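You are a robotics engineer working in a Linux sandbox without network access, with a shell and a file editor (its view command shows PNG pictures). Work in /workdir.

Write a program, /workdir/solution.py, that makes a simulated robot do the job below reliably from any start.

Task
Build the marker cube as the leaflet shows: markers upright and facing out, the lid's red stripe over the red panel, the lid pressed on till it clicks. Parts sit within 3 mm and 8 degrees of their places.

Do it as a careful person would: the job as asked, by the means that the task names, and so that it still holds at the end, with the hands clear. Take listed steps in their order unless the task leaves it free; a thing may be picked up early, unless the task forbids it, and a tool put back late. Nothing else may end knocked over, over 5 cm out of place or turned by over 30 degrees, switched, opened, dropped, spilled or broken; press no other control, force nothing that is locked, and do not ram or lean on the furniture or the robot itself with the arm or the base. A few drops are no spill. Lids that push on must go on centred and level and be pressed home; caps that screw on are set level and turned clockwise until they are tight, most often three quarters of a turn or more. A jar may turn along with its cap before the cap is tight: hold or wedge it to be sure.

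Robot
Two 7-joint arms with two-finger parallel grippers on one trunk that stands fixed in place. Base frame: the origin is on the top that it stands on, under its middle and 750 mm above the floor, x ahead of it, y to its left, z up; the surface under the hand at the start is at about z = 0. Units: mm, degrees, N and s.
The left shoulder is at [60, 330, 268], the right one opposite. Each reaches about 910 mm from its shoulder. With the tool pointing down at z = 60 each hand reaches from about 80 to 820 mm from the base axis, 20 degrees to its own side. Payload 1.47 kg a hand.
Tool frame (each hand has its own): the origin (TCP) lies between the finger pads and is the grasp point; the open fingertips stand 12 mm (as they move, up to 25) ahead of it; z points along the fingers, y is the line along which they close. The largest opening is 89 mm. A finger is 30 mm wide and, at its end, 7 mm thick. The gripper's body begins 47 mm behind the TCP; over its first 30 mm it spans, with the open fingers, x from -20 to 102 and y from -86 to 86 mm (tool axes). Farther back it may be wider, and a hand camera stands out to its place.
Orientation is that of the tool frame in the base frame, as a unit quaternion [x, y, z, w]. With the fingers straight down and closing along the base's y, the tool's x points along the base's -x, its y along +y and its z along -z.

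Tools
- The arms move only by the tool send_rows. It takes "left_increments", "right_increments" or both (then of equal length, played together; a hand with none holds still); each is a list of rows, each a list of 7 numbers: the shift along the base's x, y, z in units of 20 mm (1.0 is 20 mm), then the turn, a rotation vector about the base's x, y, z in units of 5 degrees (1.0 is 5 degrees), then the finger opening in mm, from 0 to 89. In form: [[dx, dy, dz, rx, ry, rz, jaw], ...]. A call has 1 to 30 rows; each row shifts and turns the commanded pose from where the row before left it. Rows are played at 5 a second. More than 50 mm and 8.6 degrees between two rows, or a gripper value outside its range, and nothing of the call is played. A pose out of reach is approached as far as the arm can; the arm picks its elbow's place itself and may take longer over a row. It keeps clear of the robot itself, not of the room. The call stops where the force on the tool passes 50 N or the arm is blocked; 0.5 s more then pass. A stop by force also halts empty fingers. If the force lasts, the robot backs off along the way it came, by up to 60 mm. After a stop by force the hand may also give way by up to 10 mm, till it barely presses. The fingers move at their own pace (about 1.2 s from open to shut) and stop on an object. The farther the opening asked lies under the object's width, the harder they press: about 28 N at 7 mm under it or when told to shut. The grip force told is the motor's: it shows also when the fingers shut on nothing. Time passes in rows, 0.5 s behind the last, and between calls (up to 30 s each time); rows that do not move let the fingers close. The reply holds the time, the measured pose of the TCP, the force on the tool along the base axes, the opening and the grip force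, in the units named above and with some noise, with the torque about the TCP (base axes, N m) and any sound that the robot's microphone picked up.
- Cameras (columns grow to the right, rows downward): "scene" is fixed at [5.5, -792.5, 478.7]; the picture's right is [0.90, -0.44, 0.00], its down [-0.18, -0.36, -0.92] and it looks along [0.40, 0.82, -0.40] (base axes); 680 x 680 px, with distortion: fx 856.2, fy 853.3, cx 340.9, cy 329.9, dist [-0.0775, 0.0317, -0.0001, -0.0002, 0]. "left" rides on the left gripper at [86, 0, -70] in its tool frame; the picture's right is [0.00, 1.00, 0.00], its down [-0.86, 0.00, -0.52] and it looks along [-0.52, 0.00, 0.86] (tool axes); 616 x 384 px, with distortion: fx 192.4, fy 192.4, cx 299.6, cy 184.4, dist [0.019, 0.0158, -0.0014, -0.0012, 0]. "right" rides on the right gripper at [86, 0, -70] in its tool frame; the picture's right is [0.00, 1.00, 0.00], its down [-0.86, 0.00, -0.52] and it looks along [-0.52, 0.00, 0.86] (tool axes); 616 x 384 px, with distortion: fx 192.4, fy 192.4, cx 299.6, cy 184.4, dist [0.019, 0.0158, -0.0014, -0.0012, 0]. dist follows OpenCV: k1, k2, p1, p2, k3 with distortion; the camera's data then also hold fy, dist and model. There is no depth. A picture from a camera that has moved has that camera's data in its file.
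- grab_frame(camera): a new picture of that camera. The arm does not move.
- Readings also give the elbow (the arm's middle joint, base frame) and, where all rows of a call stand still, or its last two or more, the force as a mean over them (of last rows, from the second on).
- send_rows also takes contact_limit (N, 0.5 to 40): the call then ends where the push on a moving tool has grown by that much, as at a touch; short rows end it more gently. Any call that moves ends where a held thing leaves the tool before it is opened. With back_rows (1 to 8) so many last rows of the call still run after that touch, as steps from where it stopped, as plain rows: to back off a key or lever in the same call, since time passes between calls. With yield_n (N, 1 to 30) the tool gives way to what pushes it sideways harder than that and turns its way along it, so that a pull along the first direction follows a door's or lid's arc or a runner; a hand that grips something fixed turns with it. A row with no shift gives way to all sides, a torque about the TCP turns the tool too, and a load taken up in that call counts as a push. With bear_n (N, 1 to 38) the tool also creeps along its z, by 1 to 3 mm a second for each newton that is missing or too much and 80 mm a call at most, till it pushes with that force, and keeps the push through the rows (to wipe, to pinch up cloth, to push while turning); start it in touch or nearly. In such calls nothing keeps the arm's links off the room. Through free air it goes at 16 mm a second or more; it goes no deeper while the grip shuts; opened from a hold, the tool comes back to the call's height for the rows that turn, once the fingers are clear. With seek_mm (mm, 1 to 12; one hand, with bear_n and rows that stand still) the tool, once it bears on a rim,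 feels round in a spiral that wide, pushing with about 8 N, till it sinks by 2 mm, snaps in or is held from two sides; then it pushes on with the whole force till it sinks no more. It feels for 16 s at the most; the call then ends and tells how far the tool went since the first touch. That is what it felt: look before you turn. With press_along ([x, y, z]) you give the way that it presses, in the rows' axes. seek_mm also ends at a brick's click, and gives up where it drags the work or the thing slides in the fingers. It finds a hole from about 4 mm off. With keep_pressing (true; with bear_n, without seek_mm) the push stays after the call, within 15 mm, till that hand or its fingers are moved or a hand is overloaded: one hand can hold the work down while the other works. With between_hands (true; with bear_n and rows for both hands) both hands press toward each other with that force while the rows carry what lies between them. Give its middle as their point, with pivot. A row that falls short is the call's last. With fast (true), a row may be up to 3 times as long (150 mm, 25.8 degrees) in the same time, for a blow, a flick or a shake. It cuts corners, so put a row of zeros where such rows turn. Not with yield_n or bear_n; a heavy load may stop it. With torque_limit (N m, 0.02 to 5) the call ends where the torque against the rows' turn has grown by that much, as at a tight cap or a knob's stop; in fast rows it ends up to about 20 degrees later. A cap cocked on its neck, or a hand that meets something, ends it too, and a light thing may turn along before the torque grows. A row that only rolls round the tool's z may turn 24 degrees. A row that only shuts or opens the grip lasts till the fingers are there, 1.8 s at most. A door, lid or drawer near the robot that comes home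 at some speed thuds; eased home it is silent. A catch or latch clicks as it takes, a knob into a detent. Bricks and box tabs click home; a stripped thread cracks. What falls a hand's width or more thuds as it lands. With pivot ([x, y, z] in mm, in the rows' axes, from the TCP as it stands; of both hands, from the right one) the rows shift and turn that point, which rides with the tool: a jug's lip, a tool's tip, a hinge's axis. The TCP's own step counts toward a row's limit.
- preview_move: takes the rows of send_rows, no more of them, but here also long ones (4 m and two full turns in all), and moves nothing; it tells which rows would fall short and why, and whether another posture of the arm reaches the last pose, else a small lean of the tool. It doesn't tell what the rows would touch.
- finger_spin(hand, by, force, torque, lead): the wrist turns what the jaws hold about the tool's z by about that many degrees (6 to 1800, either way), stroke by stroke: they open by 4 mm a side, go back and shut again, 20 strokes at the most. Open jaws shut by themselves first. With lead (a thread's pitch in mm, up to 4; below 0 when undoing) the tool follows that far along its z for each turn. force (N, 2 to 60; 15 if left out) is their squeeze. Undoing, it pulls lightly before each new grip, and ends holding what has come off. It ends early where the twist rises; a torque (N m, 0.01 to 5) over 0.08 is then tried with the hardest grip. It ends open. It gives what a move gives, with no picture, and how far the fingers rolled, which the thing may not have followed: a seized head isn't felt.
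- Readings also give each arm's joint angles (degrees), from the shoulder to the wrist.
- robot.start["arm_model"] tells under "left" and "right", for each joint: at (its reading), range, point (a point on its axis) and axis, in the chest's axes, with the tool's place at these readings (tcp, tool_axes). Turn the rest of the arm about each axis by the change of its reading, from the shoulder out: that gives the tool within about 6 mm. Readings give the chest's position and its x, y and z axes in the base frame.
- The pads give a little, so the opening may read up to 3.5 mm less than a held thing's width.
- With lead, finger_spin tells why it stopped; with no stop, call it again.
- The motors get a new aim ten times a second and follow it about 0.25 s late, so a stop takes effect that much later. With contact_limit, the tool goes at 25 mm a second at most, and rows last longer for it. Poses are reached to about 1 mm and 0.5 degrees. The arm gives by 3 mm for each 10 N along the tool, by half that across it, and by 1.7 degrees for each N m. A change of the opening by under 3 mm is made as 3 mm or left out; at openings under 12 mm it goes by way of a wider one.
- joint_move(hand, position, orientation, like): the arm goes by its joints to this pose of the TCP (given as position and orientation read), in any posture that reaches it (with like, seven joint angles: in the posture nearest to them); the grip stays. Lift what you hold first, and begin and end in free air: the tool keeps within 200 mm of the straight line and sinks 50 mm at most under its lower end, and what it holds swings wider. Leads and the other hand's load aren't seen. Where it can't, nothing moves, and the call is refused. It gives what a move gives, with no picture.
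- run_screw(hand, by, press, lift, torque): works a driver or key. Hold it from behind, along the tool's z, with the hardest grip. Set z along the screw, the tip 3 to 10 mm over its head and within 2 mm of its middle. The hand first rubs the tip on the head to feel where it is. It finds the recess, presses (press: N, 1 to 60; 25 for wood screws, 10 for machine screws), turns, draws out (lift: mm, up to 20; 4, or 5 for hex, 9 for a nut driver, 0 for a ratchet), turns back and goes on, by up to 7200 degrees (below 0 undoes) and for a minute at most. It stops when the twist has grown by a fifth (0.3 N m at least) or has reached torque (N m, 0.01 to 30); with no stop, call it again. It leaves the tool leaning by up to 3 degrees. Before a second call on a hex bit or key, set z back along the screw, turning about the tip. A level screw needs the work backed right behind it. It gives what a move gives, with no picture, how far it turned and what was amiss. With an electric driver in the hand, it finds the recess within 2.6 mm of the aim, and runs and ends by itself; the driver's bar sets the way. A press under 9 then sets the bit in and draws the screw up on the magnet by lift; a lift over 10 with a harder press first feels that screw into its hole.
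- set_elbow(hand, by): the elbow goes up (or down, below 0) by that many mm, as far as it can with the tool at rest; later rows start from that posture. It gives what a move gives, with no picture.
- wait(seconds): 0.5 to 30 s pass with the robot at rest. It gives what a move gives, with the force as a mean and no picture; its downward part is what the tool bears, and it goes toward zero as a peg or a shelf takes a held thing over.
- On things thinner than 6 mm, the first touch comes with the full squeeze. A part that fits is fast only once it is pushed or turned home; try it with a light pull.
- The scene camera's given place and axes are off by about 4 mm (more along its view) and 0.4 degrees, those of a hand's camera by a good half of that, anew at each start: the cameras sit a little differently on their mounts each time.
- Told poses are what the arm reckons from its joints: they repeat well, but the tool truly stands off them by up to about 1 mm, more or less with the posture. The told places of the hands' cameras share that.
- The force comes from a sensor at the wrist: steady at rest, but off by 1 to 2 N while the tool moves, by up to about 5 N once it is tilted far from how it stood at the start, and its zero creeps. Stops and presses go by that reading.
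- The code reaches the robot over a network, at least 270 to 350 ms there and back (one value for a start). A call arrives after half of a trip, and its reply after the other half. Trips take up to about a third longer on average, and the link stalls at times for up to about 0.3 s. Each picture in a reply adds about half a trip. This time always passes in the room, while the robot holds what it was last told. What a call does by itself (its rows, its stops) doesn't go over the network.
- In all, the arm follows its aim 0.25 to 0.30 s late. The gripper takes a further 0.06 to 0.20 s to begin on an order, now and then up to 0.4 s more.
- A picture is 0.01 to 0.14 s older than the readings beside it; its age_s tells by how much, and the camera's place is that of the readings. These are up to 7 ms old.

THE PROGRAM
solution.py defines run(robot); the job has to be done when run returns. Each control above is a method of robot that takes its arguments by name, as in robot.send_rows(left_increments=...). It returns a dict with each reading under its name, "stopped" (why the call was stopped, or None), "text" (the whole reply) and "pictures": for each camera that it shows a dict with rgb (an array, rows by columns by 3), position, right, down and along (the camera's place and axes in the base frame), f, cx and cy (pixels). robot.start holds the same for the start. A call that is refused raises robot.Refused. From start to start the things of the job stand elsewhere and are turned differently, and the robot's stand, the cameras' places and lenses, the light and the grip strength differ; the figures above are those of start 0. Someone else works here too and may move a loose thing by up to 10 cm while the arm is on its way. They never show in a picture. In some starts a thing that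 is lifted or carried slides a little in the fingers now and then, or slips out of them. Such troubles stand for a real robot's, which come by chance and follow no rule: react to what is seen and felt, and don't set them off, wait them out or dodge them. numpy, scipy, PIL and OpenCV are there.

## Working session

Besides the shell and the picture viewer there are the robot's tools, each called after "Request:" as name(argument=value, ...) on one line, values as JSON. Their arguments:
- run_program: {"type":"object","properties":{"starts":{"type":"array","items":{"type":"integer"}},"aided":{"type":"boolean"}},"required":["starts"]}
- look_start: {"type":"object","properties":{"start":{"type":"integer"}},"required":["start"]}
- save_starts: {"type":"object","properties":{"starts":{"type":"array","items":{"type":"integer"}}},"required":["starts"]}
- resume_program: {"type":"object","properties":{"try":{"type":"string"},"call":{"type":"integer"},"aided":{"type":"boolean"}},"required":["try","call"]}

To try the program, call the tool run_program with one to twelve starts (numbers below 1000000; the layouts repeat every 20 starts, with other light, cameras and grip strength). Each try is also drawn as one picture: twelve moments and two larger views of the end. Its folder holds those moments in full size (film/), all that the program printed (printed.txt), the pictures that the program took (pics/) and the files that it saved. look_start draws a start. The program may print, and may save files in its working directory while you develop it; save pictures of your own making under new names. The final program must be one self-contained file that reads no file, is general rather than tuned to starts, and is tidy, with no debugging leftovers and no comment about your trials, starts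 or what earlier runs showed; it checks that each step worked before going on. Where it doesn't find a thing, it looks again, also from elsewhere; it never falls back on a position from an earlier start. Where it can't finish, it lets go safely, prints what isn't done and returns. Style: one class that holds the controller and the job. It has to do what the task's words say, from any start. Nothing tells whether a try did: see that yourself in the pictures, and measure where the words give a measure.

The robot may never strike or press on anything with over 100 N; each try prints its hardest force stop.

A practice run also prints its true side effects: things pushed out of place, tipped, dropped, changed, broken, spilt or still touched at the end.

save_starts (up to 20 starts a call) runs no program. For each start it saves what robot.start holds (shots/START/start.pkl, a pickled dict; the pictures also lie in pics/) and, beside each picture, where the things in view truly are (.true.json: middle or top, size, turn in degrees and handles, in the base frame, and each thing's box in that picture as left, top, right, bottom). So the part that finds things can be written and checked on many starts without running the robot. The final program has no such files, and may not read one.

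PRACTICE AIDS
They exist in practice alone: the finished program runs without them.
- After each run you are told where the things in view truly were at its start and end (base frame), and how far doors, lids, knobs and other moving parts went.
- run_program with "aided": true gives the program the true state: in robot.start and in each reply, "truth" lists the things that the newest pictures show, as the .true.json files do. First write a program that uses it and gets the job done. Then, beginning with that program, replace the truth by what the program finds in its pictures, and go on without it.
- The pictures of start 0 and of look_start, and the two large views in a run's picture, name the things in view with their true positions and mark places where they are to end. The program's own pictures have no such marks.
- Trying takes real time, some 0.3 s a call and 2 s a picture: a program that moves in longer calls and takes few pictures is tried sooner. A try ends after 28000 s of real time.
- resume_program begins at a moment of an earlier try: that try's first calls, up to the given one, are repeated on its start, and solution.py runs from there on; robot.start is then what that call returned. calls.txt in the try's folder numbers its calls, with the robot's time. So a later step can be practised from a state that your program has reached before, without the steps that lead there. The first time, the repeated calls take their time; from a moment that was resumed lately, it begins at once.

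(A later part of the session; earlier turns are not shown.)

View /tmp/a1.png

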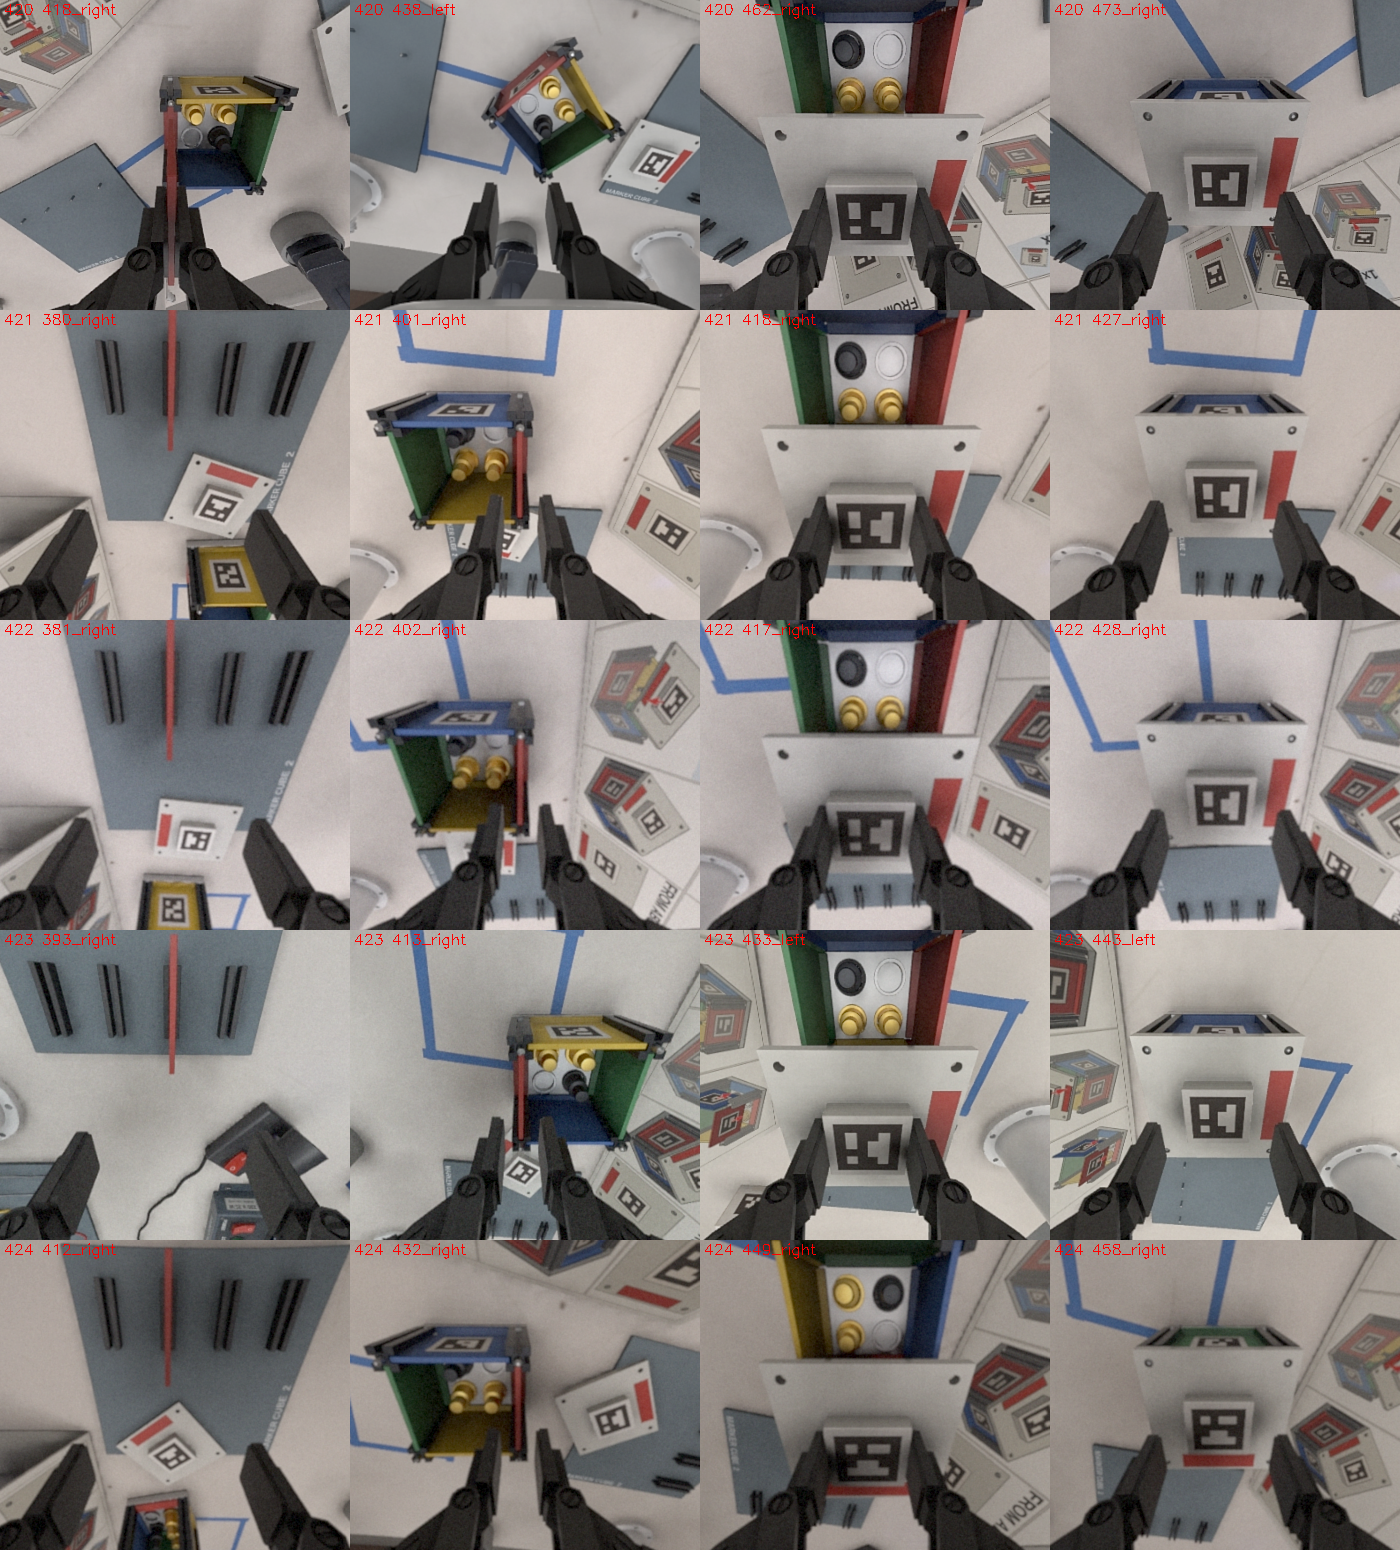

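View /tmp/a2.png

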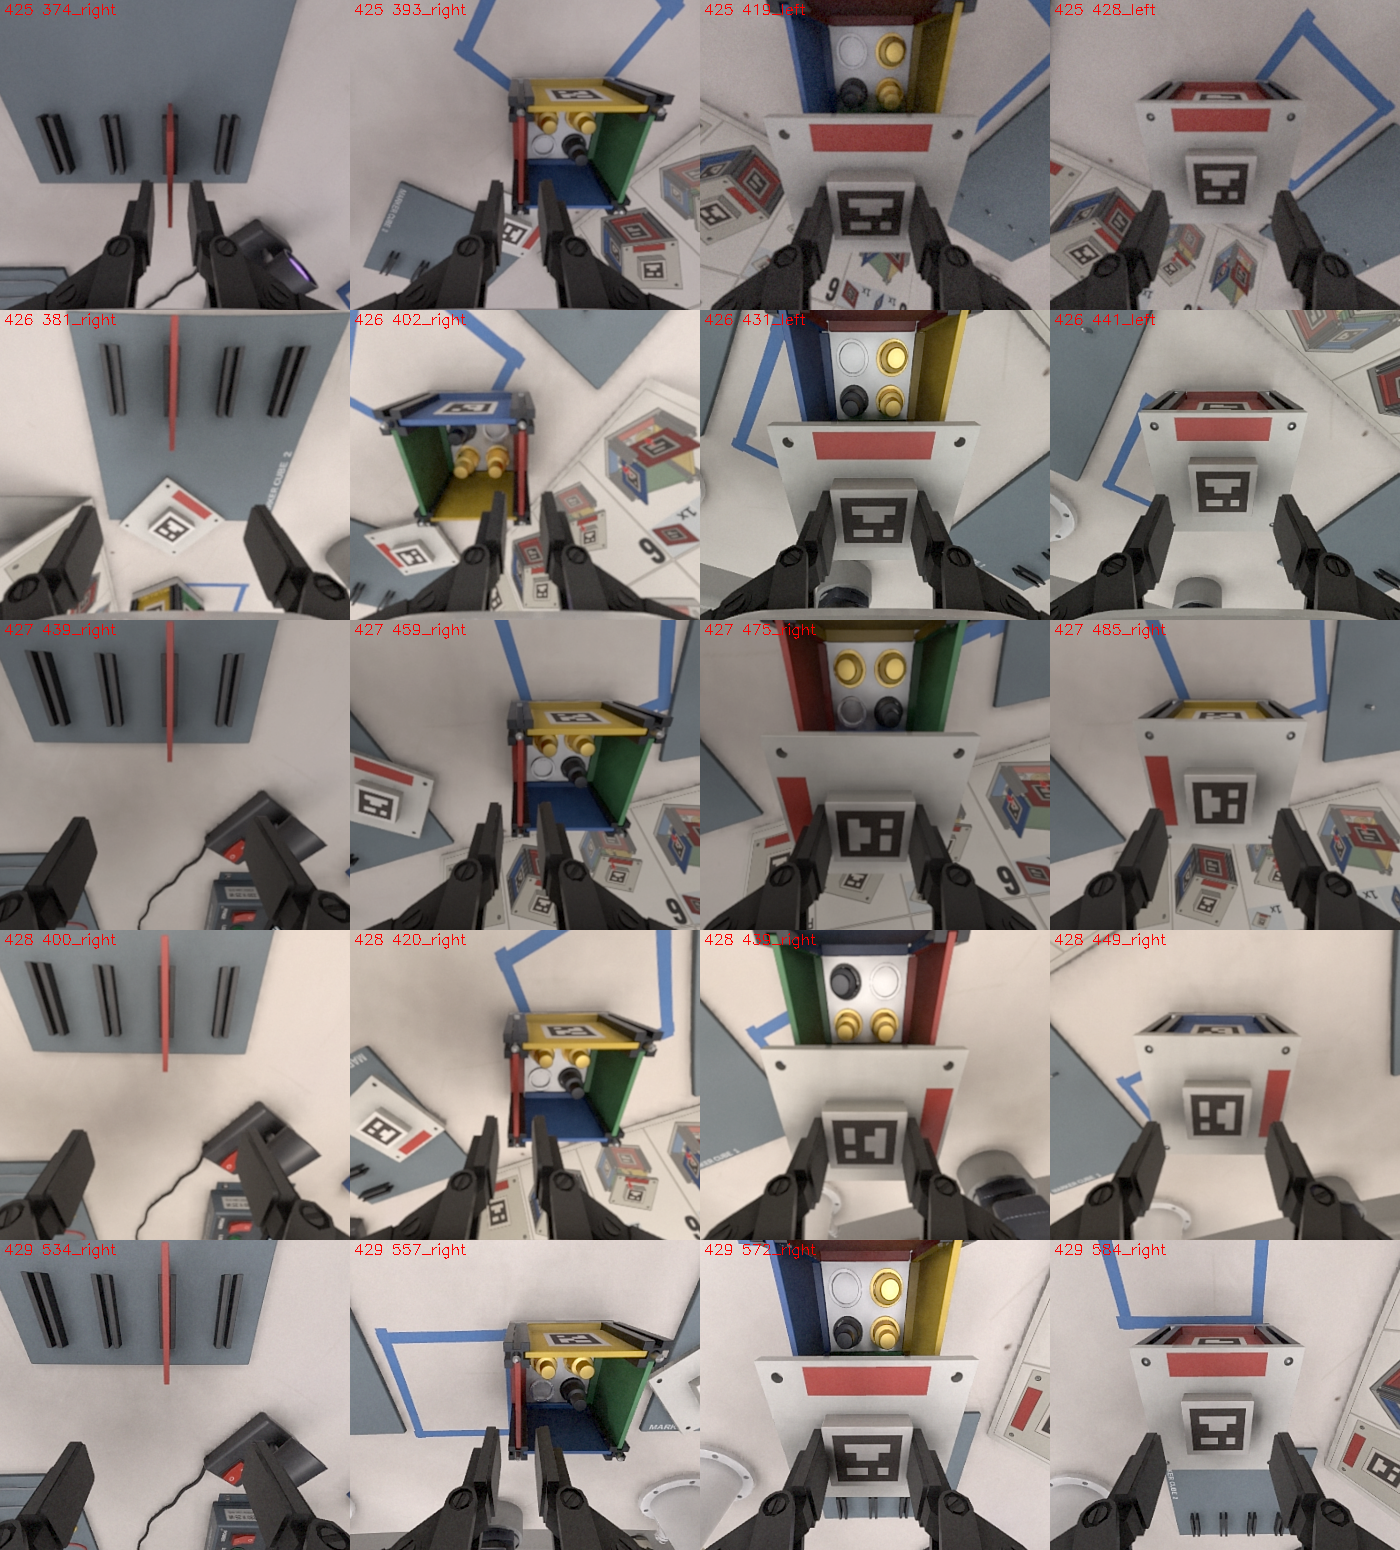

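```bash
cd /workdir && head -c 600 runs/033_start422/calls.txt; echo; grep -ci click runs/033_start42*/calls.txt; grep -ci thud runs/033_start42*/calls.txt; sed -n 975,1290p solution.py
```

```text
1 1.1 s send_rows
2 2.4 s send_rows
3 5.4 s joint_move
4 8.7 s joint_move
5 10.8 s send_rows
6 11.3 s grab_frame
7 14.2 s send_rows
8 15.9 s send_rows
9 17.8 s set_elbow
10 18.1 s grab_frame
11 21.7 s send_rows
12 22.1 s grab_frame
13 25.0 s send_rows
14 26.7 s send_rows
15 27.1 s grab_frame
16 29.6 s send_rows
17 32.4 s send_rows
18 34.6 s send_rows
19 35.0 s grab_frame
20 37.8 s send_rows
21 39.7 s send_rows
22 41.4 s set_elbow
23 41.9 s grab_frame
24 45.5 s send_rows
25 45.9 s grab_frame
26 48.8 s send_rows
27 50.6 s send_rows
28 51.0 s grab_frame
29 55.2 s send_rows
30 55.8 s grab_frame
31
runs/033_start420/calls.txt:0
runs/033_start421/calls.txt:0
runs/033_start422/calls.txt:0
runs/033_start423/calls.txt:0
runs/033_start424/calls.txt:0
runs/033_start425/calls.txt:0
runs/033_start426/calls.txt:0
runs/033_start427/calls.txt:0
runs/033_start428/calls.txt:0
runs/033_start429/calls.txt:0
runs/033_start420/calls.txt:0
runs/033_start421/calls.txt:0
runs/033_start422/calls.txt:0
runs/033_start423/calls.txt:0
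runs/033_start424/calls.txt:0
runs/033_start425/calls.txt:0
runs/033_start426/calls.txt:0
runs/033_start427/calls.txt:0
runs/033_start428/calls.txt:0
runs/033_start429/calls.txt:0


class CubeBuilder:
    """Finds the parts, puts them in one by one and checks each step; a step that fails raises RuntimeError."""

    def __init__(self, robot):
        self.robot, self.reading = robot, robot.start
        self.jaw = {hand: 89.0 for hand in HANDS}
        self.offset = {hand: np.zeros(3) for hand in HANDS}
        self.correction = {hand: np.eye(4) for hand in HANDS}
        self.loads = {}
        self.base, self.parts, self.holders = make_base(), make_parts(), []
        self.back, self.spots, self.clicked = BENCH[1, 0], [], False
        self.variations = cycle((0, 20, -20))

    # ------------------------------------------------------------ moving

    def pose(self, hand):
        """The hand's pose, in the same frame as the places that its camera is told to have."""
        pose = shift(*(self.reading[f"{hand}_position"] + self.offset[hand]))
        pose[:3, :3] = Rotation.from_quat(self.reading[f"{hand}_orientation"]).as_matrix()
        return pose

    def opening(self, hand):
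        return self.reading[f"{hand}_opening"]

    def play(self, hand, rows, **options):
        """Plays rows, keeps track of what the hands carry and says whether a touch ended the call."""
        self.reading = self.robot.send_rows(**{f"{hand}_increments": rows}, **options)
        stopped = self.reading["stopped"] or ""
        self.clicked |= any(sound in str(self.reading.get("heard")) for sound in ("snap", "click"))
        for carrier, load in list(self.loads.items()):
            load.part.pose = self.pose(carrier) @ load.hold
            if self.opening(carrier) < load.width - 2.5 or (carrier == hand and "left the tool" in stopped):
                load.part.lost = load.part.fallen = True
                del self.loads[carrier]
                raise RuntimeError("it slipped out of the fingers")
        if stopped and not options and "left the tool" not in stopped:
            raise RuntimeError(f"the {hand} arm was stopped")
        return bool(stopped)

    def glide(self, hand, poses, pace=35.0, **options):
        """Moves along straight lines through the poses; says whether a touch ended the move."""
        rows, last = [], self.pose(hand)
        for pose in poses:
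            step = step_between(last, pose)
            count = int(max(np.linalg.norm(step[:3]) / pace, np.linalg.norm(step[3:]) / 8.2)) + 1
            rows += [[*(step[:3] / count / 20).tolist(), *(step[3:] / count / 5).tolist(), self.jaw[hand]]] * count
            last = pose
        return any(self.play(hand, rows[first:first + 30], **options) for first in range(0, len(rows), 30))

    def feel(self, hand, *poses):
        """Moves slowly through the poses till something is touched; says whether it was."""
        return self.glide(hand, poses, 5.0, contact_limit=6)

    def move(self, hand, *poses, pace=35.0):
        """Moves through the poses, and back again if the last one can't be reached."""
        start = self.pose(hand)
        for remaining in (poses, poses[-1:]):
            self.glide(hand, remaining, pace)
            if abs(step_between(poses[-1], self.pose(hand))).max() < 5:
                return
            self.raise_elbow(hand)
        self.glide(hand, [start], pace)
        raise RuntimeError(f"the {hand} arm fell short")

    def raise_elbow(self, hand):
        """Brings back an elbow that has wandered to the side."""
        if abs(self.reading[f"{hand}_joint angles"][2]) > 30:
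            with suppress(self.robot.Refused):
                self.reading = self.robot.set_elbow(hand=hand, by=200)

    def stand(self, hand, rows=1, **options):
        self.play(hand, [[0] * 6 + [self.jaw[hand]]] * rows, **options)

    def set_jaw(self, hand, opening, **options):
        self.jaw[hand] = float(opening)
        self.stand(hand, **options)

    def let_go(self, hand):
        self.set_jaw(hand, self.loads.pop(hand).grip.opening)

    def clear_height(self, hand):
        """The TCP's height at which the fingers and what they carry pass over everything."""
        load = self.loads.get(hand)
        if load is None:
            return CLEAR_HEIGHT + 28
        corners = apply(self.pose(hand) @ load.hold, box_corners(load.part.shape))
        return CLEAR_HEIGHT + max(28, self.pose(hand)[2, 3] - corners[:, 2].min())

    def lift(self, hand):
        missing = self.clear_height(hand) - self.pose(hand)[2, 3]
        if missing > 5:
            self.move(hand, raised(self.pose(hand), missing), pace=20)

    def travel(self, hand, goal, height=None):
        for leg in route(hand, self.pose(hand), goal, height or self.clear_height(hand)):
            self.move(hand, *leg)
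            if self.pose(hand)[2, 3] > CLEAR_HEIGHT:
                self.raise_elbow(hand)

    def unwind(self, hand):
        """Goes by the joints to the parking place, into the arm's natural posture."""
        goal, side = PARKED[hand], SIDE[hand]
        like = [-side * azimuth(hand, goal), -40, 0, 135, 0, 85, side * twist(hand, goal)]
        orientation = Rotation.from_matrix(goal[:3, :3]).as_quat()
        with suppress(self.robot.Refused):
            self.reading = self.robot.joint_move(hand=hand, position=goal[:3, 3].tolist(),
                                                 orientation=orientation.tolist(), like=np.array(like).tolist())

    def withdraw(self, hand):
        """Takes a hand back from the other one and turns its fingers down."""
        self.move(hand, self.pose(hand) @ shift(z=-70))
        self.move(hand, tool_pose(self.pose(hand)[:3, 3] + (0, 60 * SIDE[hand], 0), tool_yaw(self.pose(hand))))

    def park(self, hand):
        if gap(self.pose(hand), PARKED[hand]) > 20:
            self.travel(hand, PARKED[hand])
        if abs(self.reading[f"{hand}_joint angles"][2]) > 60:
            self.unwind(hand)

    # ------------------------------------------------------------ looking

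    def look(self, hand):
        picture = self.robot.grab_frame(camera=hand)["pictures"][hand]
        tool = told_camera(picture) @ inverse(CAMERA_MOUNT)
        self.offset[hand] += 0.25 * (tool - self.pose(hand))[:3, 3]
        loads = [at(load.part, tool @ load.hold) for carrier, load in self.loads.items() if carrier == hand]
        camera = told_camera(picture) @ self.correction[hand]
        view = make_view(picture, camera, gripper_body(tool, self.opening(hand)), loads)
        return view

    def look_from(self, hand, pose):
        self.travel(hand, pose)
        return self.look(hand)

    def mounted(self):
        return [part for part in self.parts if part.mounted]

    def loose_parts(self, besides=None):
        """The parts that are known to lie about."""
        absent = [besides, *(load.part for load in self.loads.values())]
        return [part for part in self.parts
                if not (part.mounted or part.lost or any(part is other for other in absent))]

    def bodies(self, besides=None):
        """What is known to be on the bench."""
        base = [] if besides is self.base or self.base.pose is None else [self.base]
        return base + self.loose_parts(besides) + self.holders

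    def look_over(self, hand):
        """Views of the hand's half of the bench."""
        self.park(OTHER[hand])
        return [self.look_from(hand, pose) for pose in SURVEY[hand]]

    def look_round(self, hand, place):
        """Views of a place from three sides, which differ from one search to the next."""
        views = []
        for roll in np.array([-110, -20, 70]) + next(self.variations):
            yaw = azimuth(hand, shift(*place)) + 180 + SIDE[hand] * roll
            spot = np.clip((place - 10 * heading(yaw))[:2], (260, -560), (430, 600))
            outward = spot - SHOULDERS[hand][:2]
            spot = SHOULDERS[hand][:2] + unit(outward) * min(np.linalg.norm(outward), 620)
            views.append(self.look_from(hand, tool_pose((*spot, 215), yaw)))
        return views

    def spot(self, body, views, low, high, least=RECOGNISED, volume=None):
        """Searches the views for a body between two corners of the ground; returns how well it fits, or 0."""
        volume = colour_volume(views, low, high) if volume is None else volume
        found = find(body, views, self.bodies(body), volume, low)
        if found is None or found.quality < least:
            return 0
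        body.pose, body.lost = found.pose, False
        return found.quality

    def search(self, body):
        """Looks for a body round the place where it was last, then all over the bench.

        Since a find may be mistaken, every other search goes back to the place where it went missing.
        """
        body.sought.append(body.pose)
        body.pose = body.sought[0] if len(body.sought) % 2 else body.pose
        nearer = "left" if body.pose is None or body.pose[1, 3] > 0 else "right"
        hand, views, quality = OTHER[nearer] if nearer in self.loads else nearer, [], 0
        if body.pose is not None:
            self.park(OTHER[hand])
            views = self.look_round(hand, middle(body))
            if body is not self.base and self.fell_into_seat(body, views):
                return
            corners = np.clip(middle(body)[:2] + [[-180], [180]], *BENCH)
            quality = self.spot(body, views, *corners)
        if quality < CERTAIN:
            for looker in (OTHER[hand], hand):
                views += self.look_over(looker)
            self.spot(body, views, *BENCH, least=max(quality, RECOGNISED))

    def fell_into_seat(self, part, views):
        """Looks at what a missing part has done: notes the parts that it upset, and says whether it is in its seat."""
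        for other in self.loose_parts():
            if other.number > part.number and gap(other.pose, part.pose) < 130:
                other.lost = not self.sight(other, views)
        near = gap(part.pose, self.base.pose) < 90
        return near and (part.kind != "lid" or self.clicked) and self.seated(part, views)

    def locate(self, part):
        """Searches for the part and the base if they are missing, and for other parts that have left their places."""
        for body in (*self.parts, self.base):
            needed = body is part or body is self.base
            if body.lost and (needed or body.pose is not None):
                self.search(body)
            if body.lost and not needed:
                body.pose = None
        for body in (part, self.base):
            if body.lost:
                raise RuntimeError(f"the {body.name} is nowhere to be seen")

    def sight(self, body, views, starts=None, others=()):
        """Fits a body to close views; says whether it is where it was thought to be."""
        fitted = settled(body, views, [*self.bodies(body), *others], starts)
        if fitted.quality < (CONFIRMED if len(views) > 1 else GLIMPSED):
            return False
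        body.pose = fitted.pose
        return True

    def sight_load(self, hand, view):
        """Finds how the carried part lies in the fingers, where it may have slid down."""
        load, tool = self.loads[hand], view.gripper.pose
        bare, others = SimpleNamespace(**{**vars(view), "loads": ()}), self.bodies()
        slides = np.arange(-7, load.grip.depth)
        guesses = [at(load.part, raised(tool @ load.hold, -slide)) for slide in slides]
        evidence = np.array([height_evidence(guess, bare, others) for guess in guesses])
        best = np.argmax(np.maximum(evidence, 0.45) - 0.005 * abs(slides))
        frame = tool_pose(apply(tool, 12 * UP), tool_yaw(tool))
        fitted = fit(guesses[best], [bare], others, [0.15, 0.5, 0.5, 0.3, 0.15, 0.3], (2, 1.5), frame)
        view.loads = [fitted if fitted.score > 0.7 and fitted.seen > 15 else guesses[best]]
        load.hold = inverse(tool) @ view.loads[0].pose

    def calibrate(self, hand):
        """Looks at the base from several sides and heights to find where the hand's camera truly sits."""
        self.park(OTHER[hand])
        views = []
        for roll, back, height in CALIBRATION:
            yaw = azimuth(hand, self.base.pose) + 180 + SIDE[hand] * roll
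            place = self.base.pose[:3, 3] + back * heading(yaw) + height * UP
            views.append(self.look_from(hand, tool_pose(place, yaw)))
        correction, pose, score = fit_camera(at(self.base, grounded(self.base.pose)), views, self.bodies(self.base))
        if score > 0.8:
            self.correction[hand], self.base.pose = self.correction[hand] @ correction, pose
        return score > 0.8

    def survey(self):
        """Sets the arms in order, calibrates both cameras on the base and notes where the parts are."""
        for hand in HANDS:
            self.move(hand, raised(self.pose(hand), max(0, 340 - self.pose(hand)[2, 3])))
        for hand in HANDS:
            self.unwind(hand)
        views = {hand: self.look_over(hand) for hand in HANDS}
        self.spot(self.base, sum(views.values(), []), *BENCH)
        for hand in HANDS[::-1]:
            for _ in range(4):
                if self.base.lost:
                    self.search(self.base)
                self.base.lost = self.base.lost or not self.calibrate(hand)
                if not self.base.lost:
                    break
            else:
                raise RuntimeError(f"the {hand} camera does not show the base clearly")
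            for view in views[hand]:
                view.camera = view.camera @ self.correction[hand]
        views = sum(views.values(), [])
        volume = colour_volume(views, *BENCH)
        for part in self.parts[::-1]:
            found = self.spot(part, views, *BENCH, volume=volume)
            if found and part.kind in ("post", "panel") and tilt(part.pose) < 10:
                self.holders.append(SimpleNamespace(shape=holder_shape(part.kind), pose=part.pose))
        self.spots = bare_spots(volume, BENCH[0])
        self.back = max(body.pose[0, 3] for body in self.bodies()) + 25

    # ------------------------------------------------------------ planning

    def effort(self, hand, pose, grip, obstacles):
        """How awkward it is for a hand to go down to a pose."""
        return (max(strain(hand, pose), strain(hand, raised(pose, 120))) + (180 - tilt(pose)) / 25
                + crowding(pose, grip, obstacles, self.back))

    def best_seating(self, hand, part, grip, obstacles):
        """The least effort with which a hand puts a part in, and the seat turned to suit it."""
        turned = [part.seat @ turn(z=spin) for spin in seat_turns(part)]
        efforts = [self.effort(hand, self.base.pose @ seat @ grip.pose, grip, obstacles) for seat in turned]
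        return min(efforts), turned[np.argmin(efforts)]

    def onward_effort(self, hand, part, grip, obstacles):
        """The effort of putting a gripped part in, with the handing over that it may need."""
        if grip.spin is None:
            return self.best_seating(hand, part, grip, obstacles[hand])[0]
        pose, taking = meeting(hand, part, grip, self.base)
        return 2 + strain(hand, pose @ grip.pose) / 3 + self.onward_effort(OTHER[hand], part, taking, obstacles)

    def choose_grip(self, part, hands=HANDS):
        """The hand and the grip that make the least effort of taking a part and putting it in."""
        obstacles = {hand: obstacle_points(hand, self.bodies(part)) for hand in HANDS}
        plans = []
        for hand, grip in product(hands, grips(part)):
            pose = part.pose @ grip.pose
            failures = sum(np.linalg.norm(step_between(place, pose)) < 35
                           for tried, place in part.failures if tried == hand)
            effort = self.effort(hand, pose, grip, obstacles[hand])
            plans.append([effort + 2.5 * failures + 5 * grip.makeshift, hand, grip])
        if not plans:
            part.lost = True
            raise RuntimeError("it lies so that it can't be gripped")
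        plans = sorted(plans, key=lambda plan: plan[0])[:20]
        onward = [None if grip.makeshift else self.onward_effort(hand, part, grip, obstacles)
                  for _, hand, grip in plans]
        least = min((effort for effort in onward if effort is not None), default=0)
        for plan, effort in zip(plans, onward):
```

```bash
cd /workdir && sed -n 1290,1585p solution.py
```

```text
        for plan, effort in zip(plans, onward):
            plan[0] += least if effort is None else effort
        return min(plans, key=lambda plan: plan[0])[1:]

    def room_around(self, part):
        """The least room that the best grip on a part leaves to another loose part, and to which."""
        grip = self.choose_grip(part)[1]
        rooms = [(clearance(part.pose @ grip.pose, grip, body_points(other)), other)
                 for other in self.loose_parts(part)]
        return min(rooms, key=lambda pair: pair[0], default=(np.inf, None))

    def next_to_take(self, part):
        """The part, or a neighbour that leaves the fingers no room and is itself easier to get at."""
        room, neighbour = self.room_around(part)
        return neighbour if room < 1 and self.room_around(neighbour)[0] > room else part

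    def lookout(self, hand, pose):
        """A pose near the given one, and clear of the bench, with the camera more nearly over the work."""
        pose = raised(pose, max(0, self.clear_height(hand) - 10 - pose[2, 3]))
        shifted = [shift(*aside * heading(tool_yaw(pose))) @ pose for aside in (65, 45, 25, 0)]
        obstacles, fingers = obstacle_points(hand, []), SimpleNamespace(opening=self.jaw[hand], width=0)
        efforts = [strain(hand, pose) + crowding(pose, fingers, obstacles, self.back) for pose in shifted]
        return shifted[np.argmin(efforts + 0.3 * np.arange(4))]

    # ------------------------------------------------------------ taking parts

    def close_on(self, hand, part, grip, **options):
        """Comes down on a part from just short of it, shuts the fingers and checks what they hold."""
        goal = part.pose @ grip.pose
        self.move(hand, goal @ shift(z=-grip.depth - 4))
        self.feel(hand, goal @ shift(z=-grip.depth - 2), goal)
        if (inverse(self.pose(hand)) @ goal)[2, 3] > grip.spare:
            raise RuntimeError("the fingers met something on their way to it")
        self.set_jaw(hand, max(0, grip.width - 10), **options)
        if not max(1, grip.width - 3.5) < self.opening(hand) < grip.width + 2:
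            self.set_jaw(hand, grip.opening)
            raise RuntimeError("the fingers did not close on it properly")
        error = step_between(inverse(grip.pose), inverse(self.pose(hand)) @ part.pose)
        hold = nudged(inverse(grip.pose), error * [1, 0, 1, 0, 1, 0])
        return SimpleNamespace(part=part, grip=grip, hold=hold, width=self.opening(hand), misses=0,
                               rest=rest_pose(part, grip))

    def descend(self, hand, goal):
        """Goes across to over a pose and gently down to it."""
        height = max(goal[2, 3], self.pose(hand)[2, 3])
        self.travel(hand, raised(goal, height - goal[2, 3]), height)
        if self.feel(hand, goal):
            raise RuntimeError("the fingers met something on their way to it")

    def pick_up(self, part):
        """Looks at a part from over it and from close by, grips it and lifts it; returns the hand."""
        hand, grip = self.choose_grip(part)
        self.park(OTHER[hand])
        part.failures.append((hand, part.pose @ grip.pose))
        self.jaw[hand], part.lost = 89.0, True
        views = [self.look_from(hand, self.lookout(hand, raised(part.pose @ grip.pose, 55)))]
        ambiguous = part.kind == "post" or (part.kind == "panel" and tilt(part.pose) > 20)
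        part.lost = not self.sight(part, views, likenesses(part) if ambiguous else None)
        if not part.lost:
            part.failures.pop()
            hand, grip = self.choose_grip(part, [hand])
            part.failures.append((hand, part.pose @ grip.pose))
            self.jaw[hand] = float(grip.opening)
            self.descend(hand, part.pose @ grip.pose @ shift(z=-grip.depth - 10))
            views.append(self.look(hand))
            part.lost = not self.sight(part, views)
        if part.lost:
            part.failures.pop()
            raise RuntimeError("it is not where it was")
        self.loads[hand] = self.close_on(hand, part, grip)
        part.failures.pop()
        part.sought.clear()
        self.move(hand, raised(self.pose(hand), 20), pace=5)
        return hand

    def look_at_face(self, hand, load, others):
        """A view of the free face of a panel that is shown; one that is upside down has to be shown anew."""
        panel, flip = load.part, shift(z=PANEL_HEIGHT) @ turn(y=180)
        self.move(hand, panel.pose @ turn(z=load.grip.spin) @ tool_pose((0, -40, 144), 90))
        view = self.look(hand)
        upright, flipped = (fit(at(panel, pose), [view], others, [3, 3, 3, 1, 1, 1]).score
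                            for pose in (panel.pose, panel.pose @ flip))
        if load.grip.spin == 0 and flipped > upright:
            load.hold, load.rest, load.grip.pose = load.hold @ flip, load.rest @ flip, flip @ load.grip.pose
            raise RuntimeError("it is upside down")
        return view

    def hand_over(self, giver):
        """Shows a part that is held from the side to the other hand, which takes it from the top."""
        taker, load = OTHER[giver], self.loads[giver]
        part = load.part
        pose, grip = meeting(giver, part, load.grip, self.base)
        shown = pose @ load.grip.pose
        self.park(taker)
        self.travel(giver, tool_pose(shown[:3, 3], tool_yaw(shown)))
        self.sight_load(giver, self.look(giver))
        self.move(giver, shown)
        self.jaw[taker] = 89.0
        far = part.pose @ grip.pose @ shift(z=-150)
        self.travel(taker, tool_pose(far[:3, 3], tool_yaw(far)))
        self.move(taker, far)
        others = [gripper_body(self.pose(giver), self.opening(giver))]
        views = [self.look_at_face(taker, load, others)] if part.kind == "panel" else []
        for opening, back, above in ((89, 50, 55), (grip.opening + 8, 0, 10)):
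            self.jaw[taker] = float(opening)
            self.move(taker, part.pose @ grip.pose @ shift(x=-back, z=-grip.depth - above))
            views.append(self.look(taker))
            self.sight(part, views, others=others)
            load.hold = inverse(self.pose(giver)) @ part.pose
        taken = self.close_on(taker, part, grip, yield_n=3)
        self.let_go(giver)
        self.loads[taker] = taken
        self.withdraw(giver)
        self.park(giver)
        self.move(taker, tool_pose(self.pose(taker)[:3, 3], tool_yaw(far)))
        return taker

    def set_down(self, hand):
        """Puts the load down on bare table, where there is room and both arms reach it well."""
        load, bodies = self.loads[hand], self.bodies()
        obstacles = obstacle_points(hand, bodies)

        def awkwardness(spot):
            room = min(gap(spot, shift(*middle(body))) - extent(body) for body in bodies)
            reach, across = gap(spot, shift(*SHOULDERS[hand])), -SIDE[hand] * spot[1, 3]
            return gap(spot, self.pose(hand)) / 10 + np.maximum([110 - room, 260 - reach, across - 60], 0).sum()

        self.spots.sort(key=awkwardness)
        spot = self.spots.pop(0) if self.spots else shift(200)
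        goals = [spot @ turn(z=yaw) @ load.rest @ inverse(load.hold) for yaw in range(0, 360, 20)]
        goal = min(goals, key=lambda goal: self.effort(hand, goal, load.grip, obstacles))
        self.park(OTHER[hand])
        self.travel(hand, raised(goal, 30))
        self.feel(hand, raised(goal, -15))
        self.let_go(hand)
        load.part.lost = needs_laying(load.part)
        self.move(hand, self.pose(hand) @ shift(z=-load.grip.depth - 10), pace=10)
        self.lift(hand)

    # ------------------------------------------------------------ putting parts in

    def over_seat(self, hand, seat, height, nudge=(0, 0)):
        """The hand's pose that has its load so high over the seat."""
        return self.base.pose @ shift(*nudge, height) @ seat @ inverse(self.loads[hand].hold)

    def shifted_over_seat(self, hand, seat, height, nudge):
        """The same by a shift alone, which puts the load's foot right however the hand leans."""
        foot = (self.pose(hand) @ self.loads[hand].hold)[:3, 3]
        return shift(*(apply(self.base.pose @ seat, (*nudge, height)) - foot)) @ self.pose(hand)

    def aim(self, hand, views):
        """Takes one more picture and fits both the load and the base to it."""
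        views.append(self.look(hand))
        self.sight_load(hand, views[-1])
        self.base.lost = not self.sight(self.base, views)
        if self.base.lost:
            raise RuntimeError("the base is not where it was")

    def height_over(self, part, seat):
        return (inverse(self.base.pose @ seat) @ part.pose)[2, 3]

    def lower(self, hand, seat):
        """Lowers the load till it touches; while it rests on an edge, tries again a little to the side."""
        load = self.loads[hand]
        part, kind = load.part, KINDS[load.part.kind]
        for nudge in NUDGES * (1 + load.misses % 3):
            self.feel(hand, *(self.shifted_over_seat(hand, seat, height, nudge) for height in (kind.entry + 3.5, -8)))
            if self.height_over(part, seat) < -5:
                self.aim(hand, [])
            if part.kind == "lid" and self.height_over(part, seat) > kind.home:
                self.stand(hand, 3, bear_n=20)
            if kind.seeks and self.height_over(part, seat) > kind.home:
                self.stand(hand, bear_n=6, seek_mm=3)
            height = self.height_over(part, seat)
            if kind.seeks or height < kind.home or abs(height - kind.entry) > 12:
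                break
            self.move(hand, self.shifted_over_seat(hand, seat, max(height, kind.entry) + 6, nudge), pace=10)
        return height < kind.home

    def put_in(self, hand):
        """Brings the load over its seat, lowers it till it is home, and lets go."""
        load = self.loads[hand]
        part, entry = load.part, KINDS[load.part.kind].entry
        self.park(OTHER[hand])
        seat = self.best_seating(hand, part, load.grip, obstacle_points(hand, self.bodies()))[1]
        self.travel(hand, self.lookout(hand, self.over_seat(hand, seat, entry)))
        views = []
        self.aim(hand, views)
        self.move(hand, self.over_seat(hand, seat, ROD_TOP + 18 - seat[2, 3]))
        if part.kind == "weight":
            self.move(hand, self.over_seat(hand, seat, entry + 18))
        self.aim(hand, views)
        self.feel(hand, self.over_seat(hand, seat, entry + 14), self.over_seat(hand, seat, entry + 7))
        if not self.lower(hand, seat):
            load.misses += 1
            raise RuntimeError("it does not go in")
        if part.kind == "lid":
            self.press_lid(hand)
            self.base.pose = grounded(part.pose)
        self.let_go(hand)
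        part.pose, part.lost = self.base.pose @ seat, True
        self.lift(hand)
        if not self.seated(part, [self.look(hand)]):
            raise RuntimeError("it is not seen in its seat")

    def press_lid(self, hand):
        for force in (30, 38):
            self.stand(hand, 3, bear_n=force)
            if self.clicked:
                return
        raise RuntimeError("it does not click")

    def seated(self, part, views):
        """Whether the views show a part in its seat; if so, it counts as a piece of the base from now on."""
        others = [body for body in self.bodies(self.base) if body is not part]
        whole = at(self.base, self.base.pose)
        whole.shape = base_shape([part, *self.mounted()])
        whole = settled(whole, views, others)
        others.append(at(self.base, whole.pose))
        expected = at(part, whole.pose @ part.seat)
        fitted = fit(expected, views, others, [1, 1, 4, 1, 1, 4], (4, 2.5, 1.5))
        error = step_between(expected.pose, fitted.pose)
        amiss = fitted.seen > 20 and (fitted.score < 0.4 or np.linalg.norm(error[:2]) > 2.5 or error[2] > 3.5)
        shown = agreement(expected, views, others) > 0.5 or (fitted.seen > 40 and fitted.score > 0.8)
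        self.base.lost = whole.quality < RECOGNISED
        if shown and not amiss and not self.base.lost:
            self.base.pose, part.mounted, part.lost = whole.pose, True, False
            self.base.sought.clear()
            if part.kind != "lid":
                self.review(views)
            self.base.shape = base_shape(self.mounted())
        return part.mounted

    def review(self, views):
        """Notes the parts that the views show to have left the open cube again."""
        pieces = [at(part, self.base.pose @ part.seat) for part in self.mounted()]
        around = [at(make_base(), self.base.pose), *self.bodies(self.base)]
        for part, piece in zip(self.mounted(), pieces):
            others = around + [other for other in pieces if other is not piece]
            if agreement(piece, views, others, 1.0) < 0.25:
                part.pose, part.mounted, part.lost = piece.pose, False, True

    # ------------------------------------------------------------ the job

    def recover(self):
        """Opens empty fingers and draws both hands back from the work."""
        meeting_hands = gap(*map(self.pose, HANDS)) < 220
        for hand in HANDS:
            with suppress(RuntimeError):
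                if hand not in self.loads and self.jaw[hand] < 20:
                    self.set_jaw(hand, 22)
                if hand not in self.loads and meeting_hands:
                    self.withdraw(hand)
                self.lift(hand)

    def advance(self, part):
        """Goes on with a part from wherever it is: puts it in, or moves it or a neighbour to a better place."""
        self.locate(part)
        if part.mounted:
            return
        hand = next(iter(self.loads), None) or self.pick_up(self.next_to_take(part))
        load = self.loads[hand]
        if load.part is not part or load.grip.makeshift:
            self.set_down(hand)
        else:
            self.put_in(hand if load.grip.spin is None else self.hand_over(hand))

    def assemble(self):
        """Works on the first part that is not in its seat, starting again from what is seen when a step fails."""
        while part := next((part for part in self.parts if not part.mounted), None):
            if part.attempts == ATTEMPTS:
                raise RuntimeError(f"the {part.name} could not be put in")
            part.attempts += 1
            try:
                self.advance(part)
            except (RuntimeError, self.robot.Refused) as trouble:
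                print(f"{part.name}: {trouble}")
                self.recover()

    def build(self):
        try:
            self.survey()
            self.assemble()
            print("The marker cube is built.")
        except (RuntimeError, self.robot.Refused) as trouble:
            missing = ", ".join(part.name for part in self.parts if not part.mounted)
            print(f"Stopped: {trouble}. Not in place: {missing}.")
        for hand in HANDS:
            with suppress(RuntimeError, self.robot.Refused):
                if hand in self.loads:
                    self.set_down(hand)
                self.park(hand)


def run(robot):
    CubeBuilder(robot).build()
```

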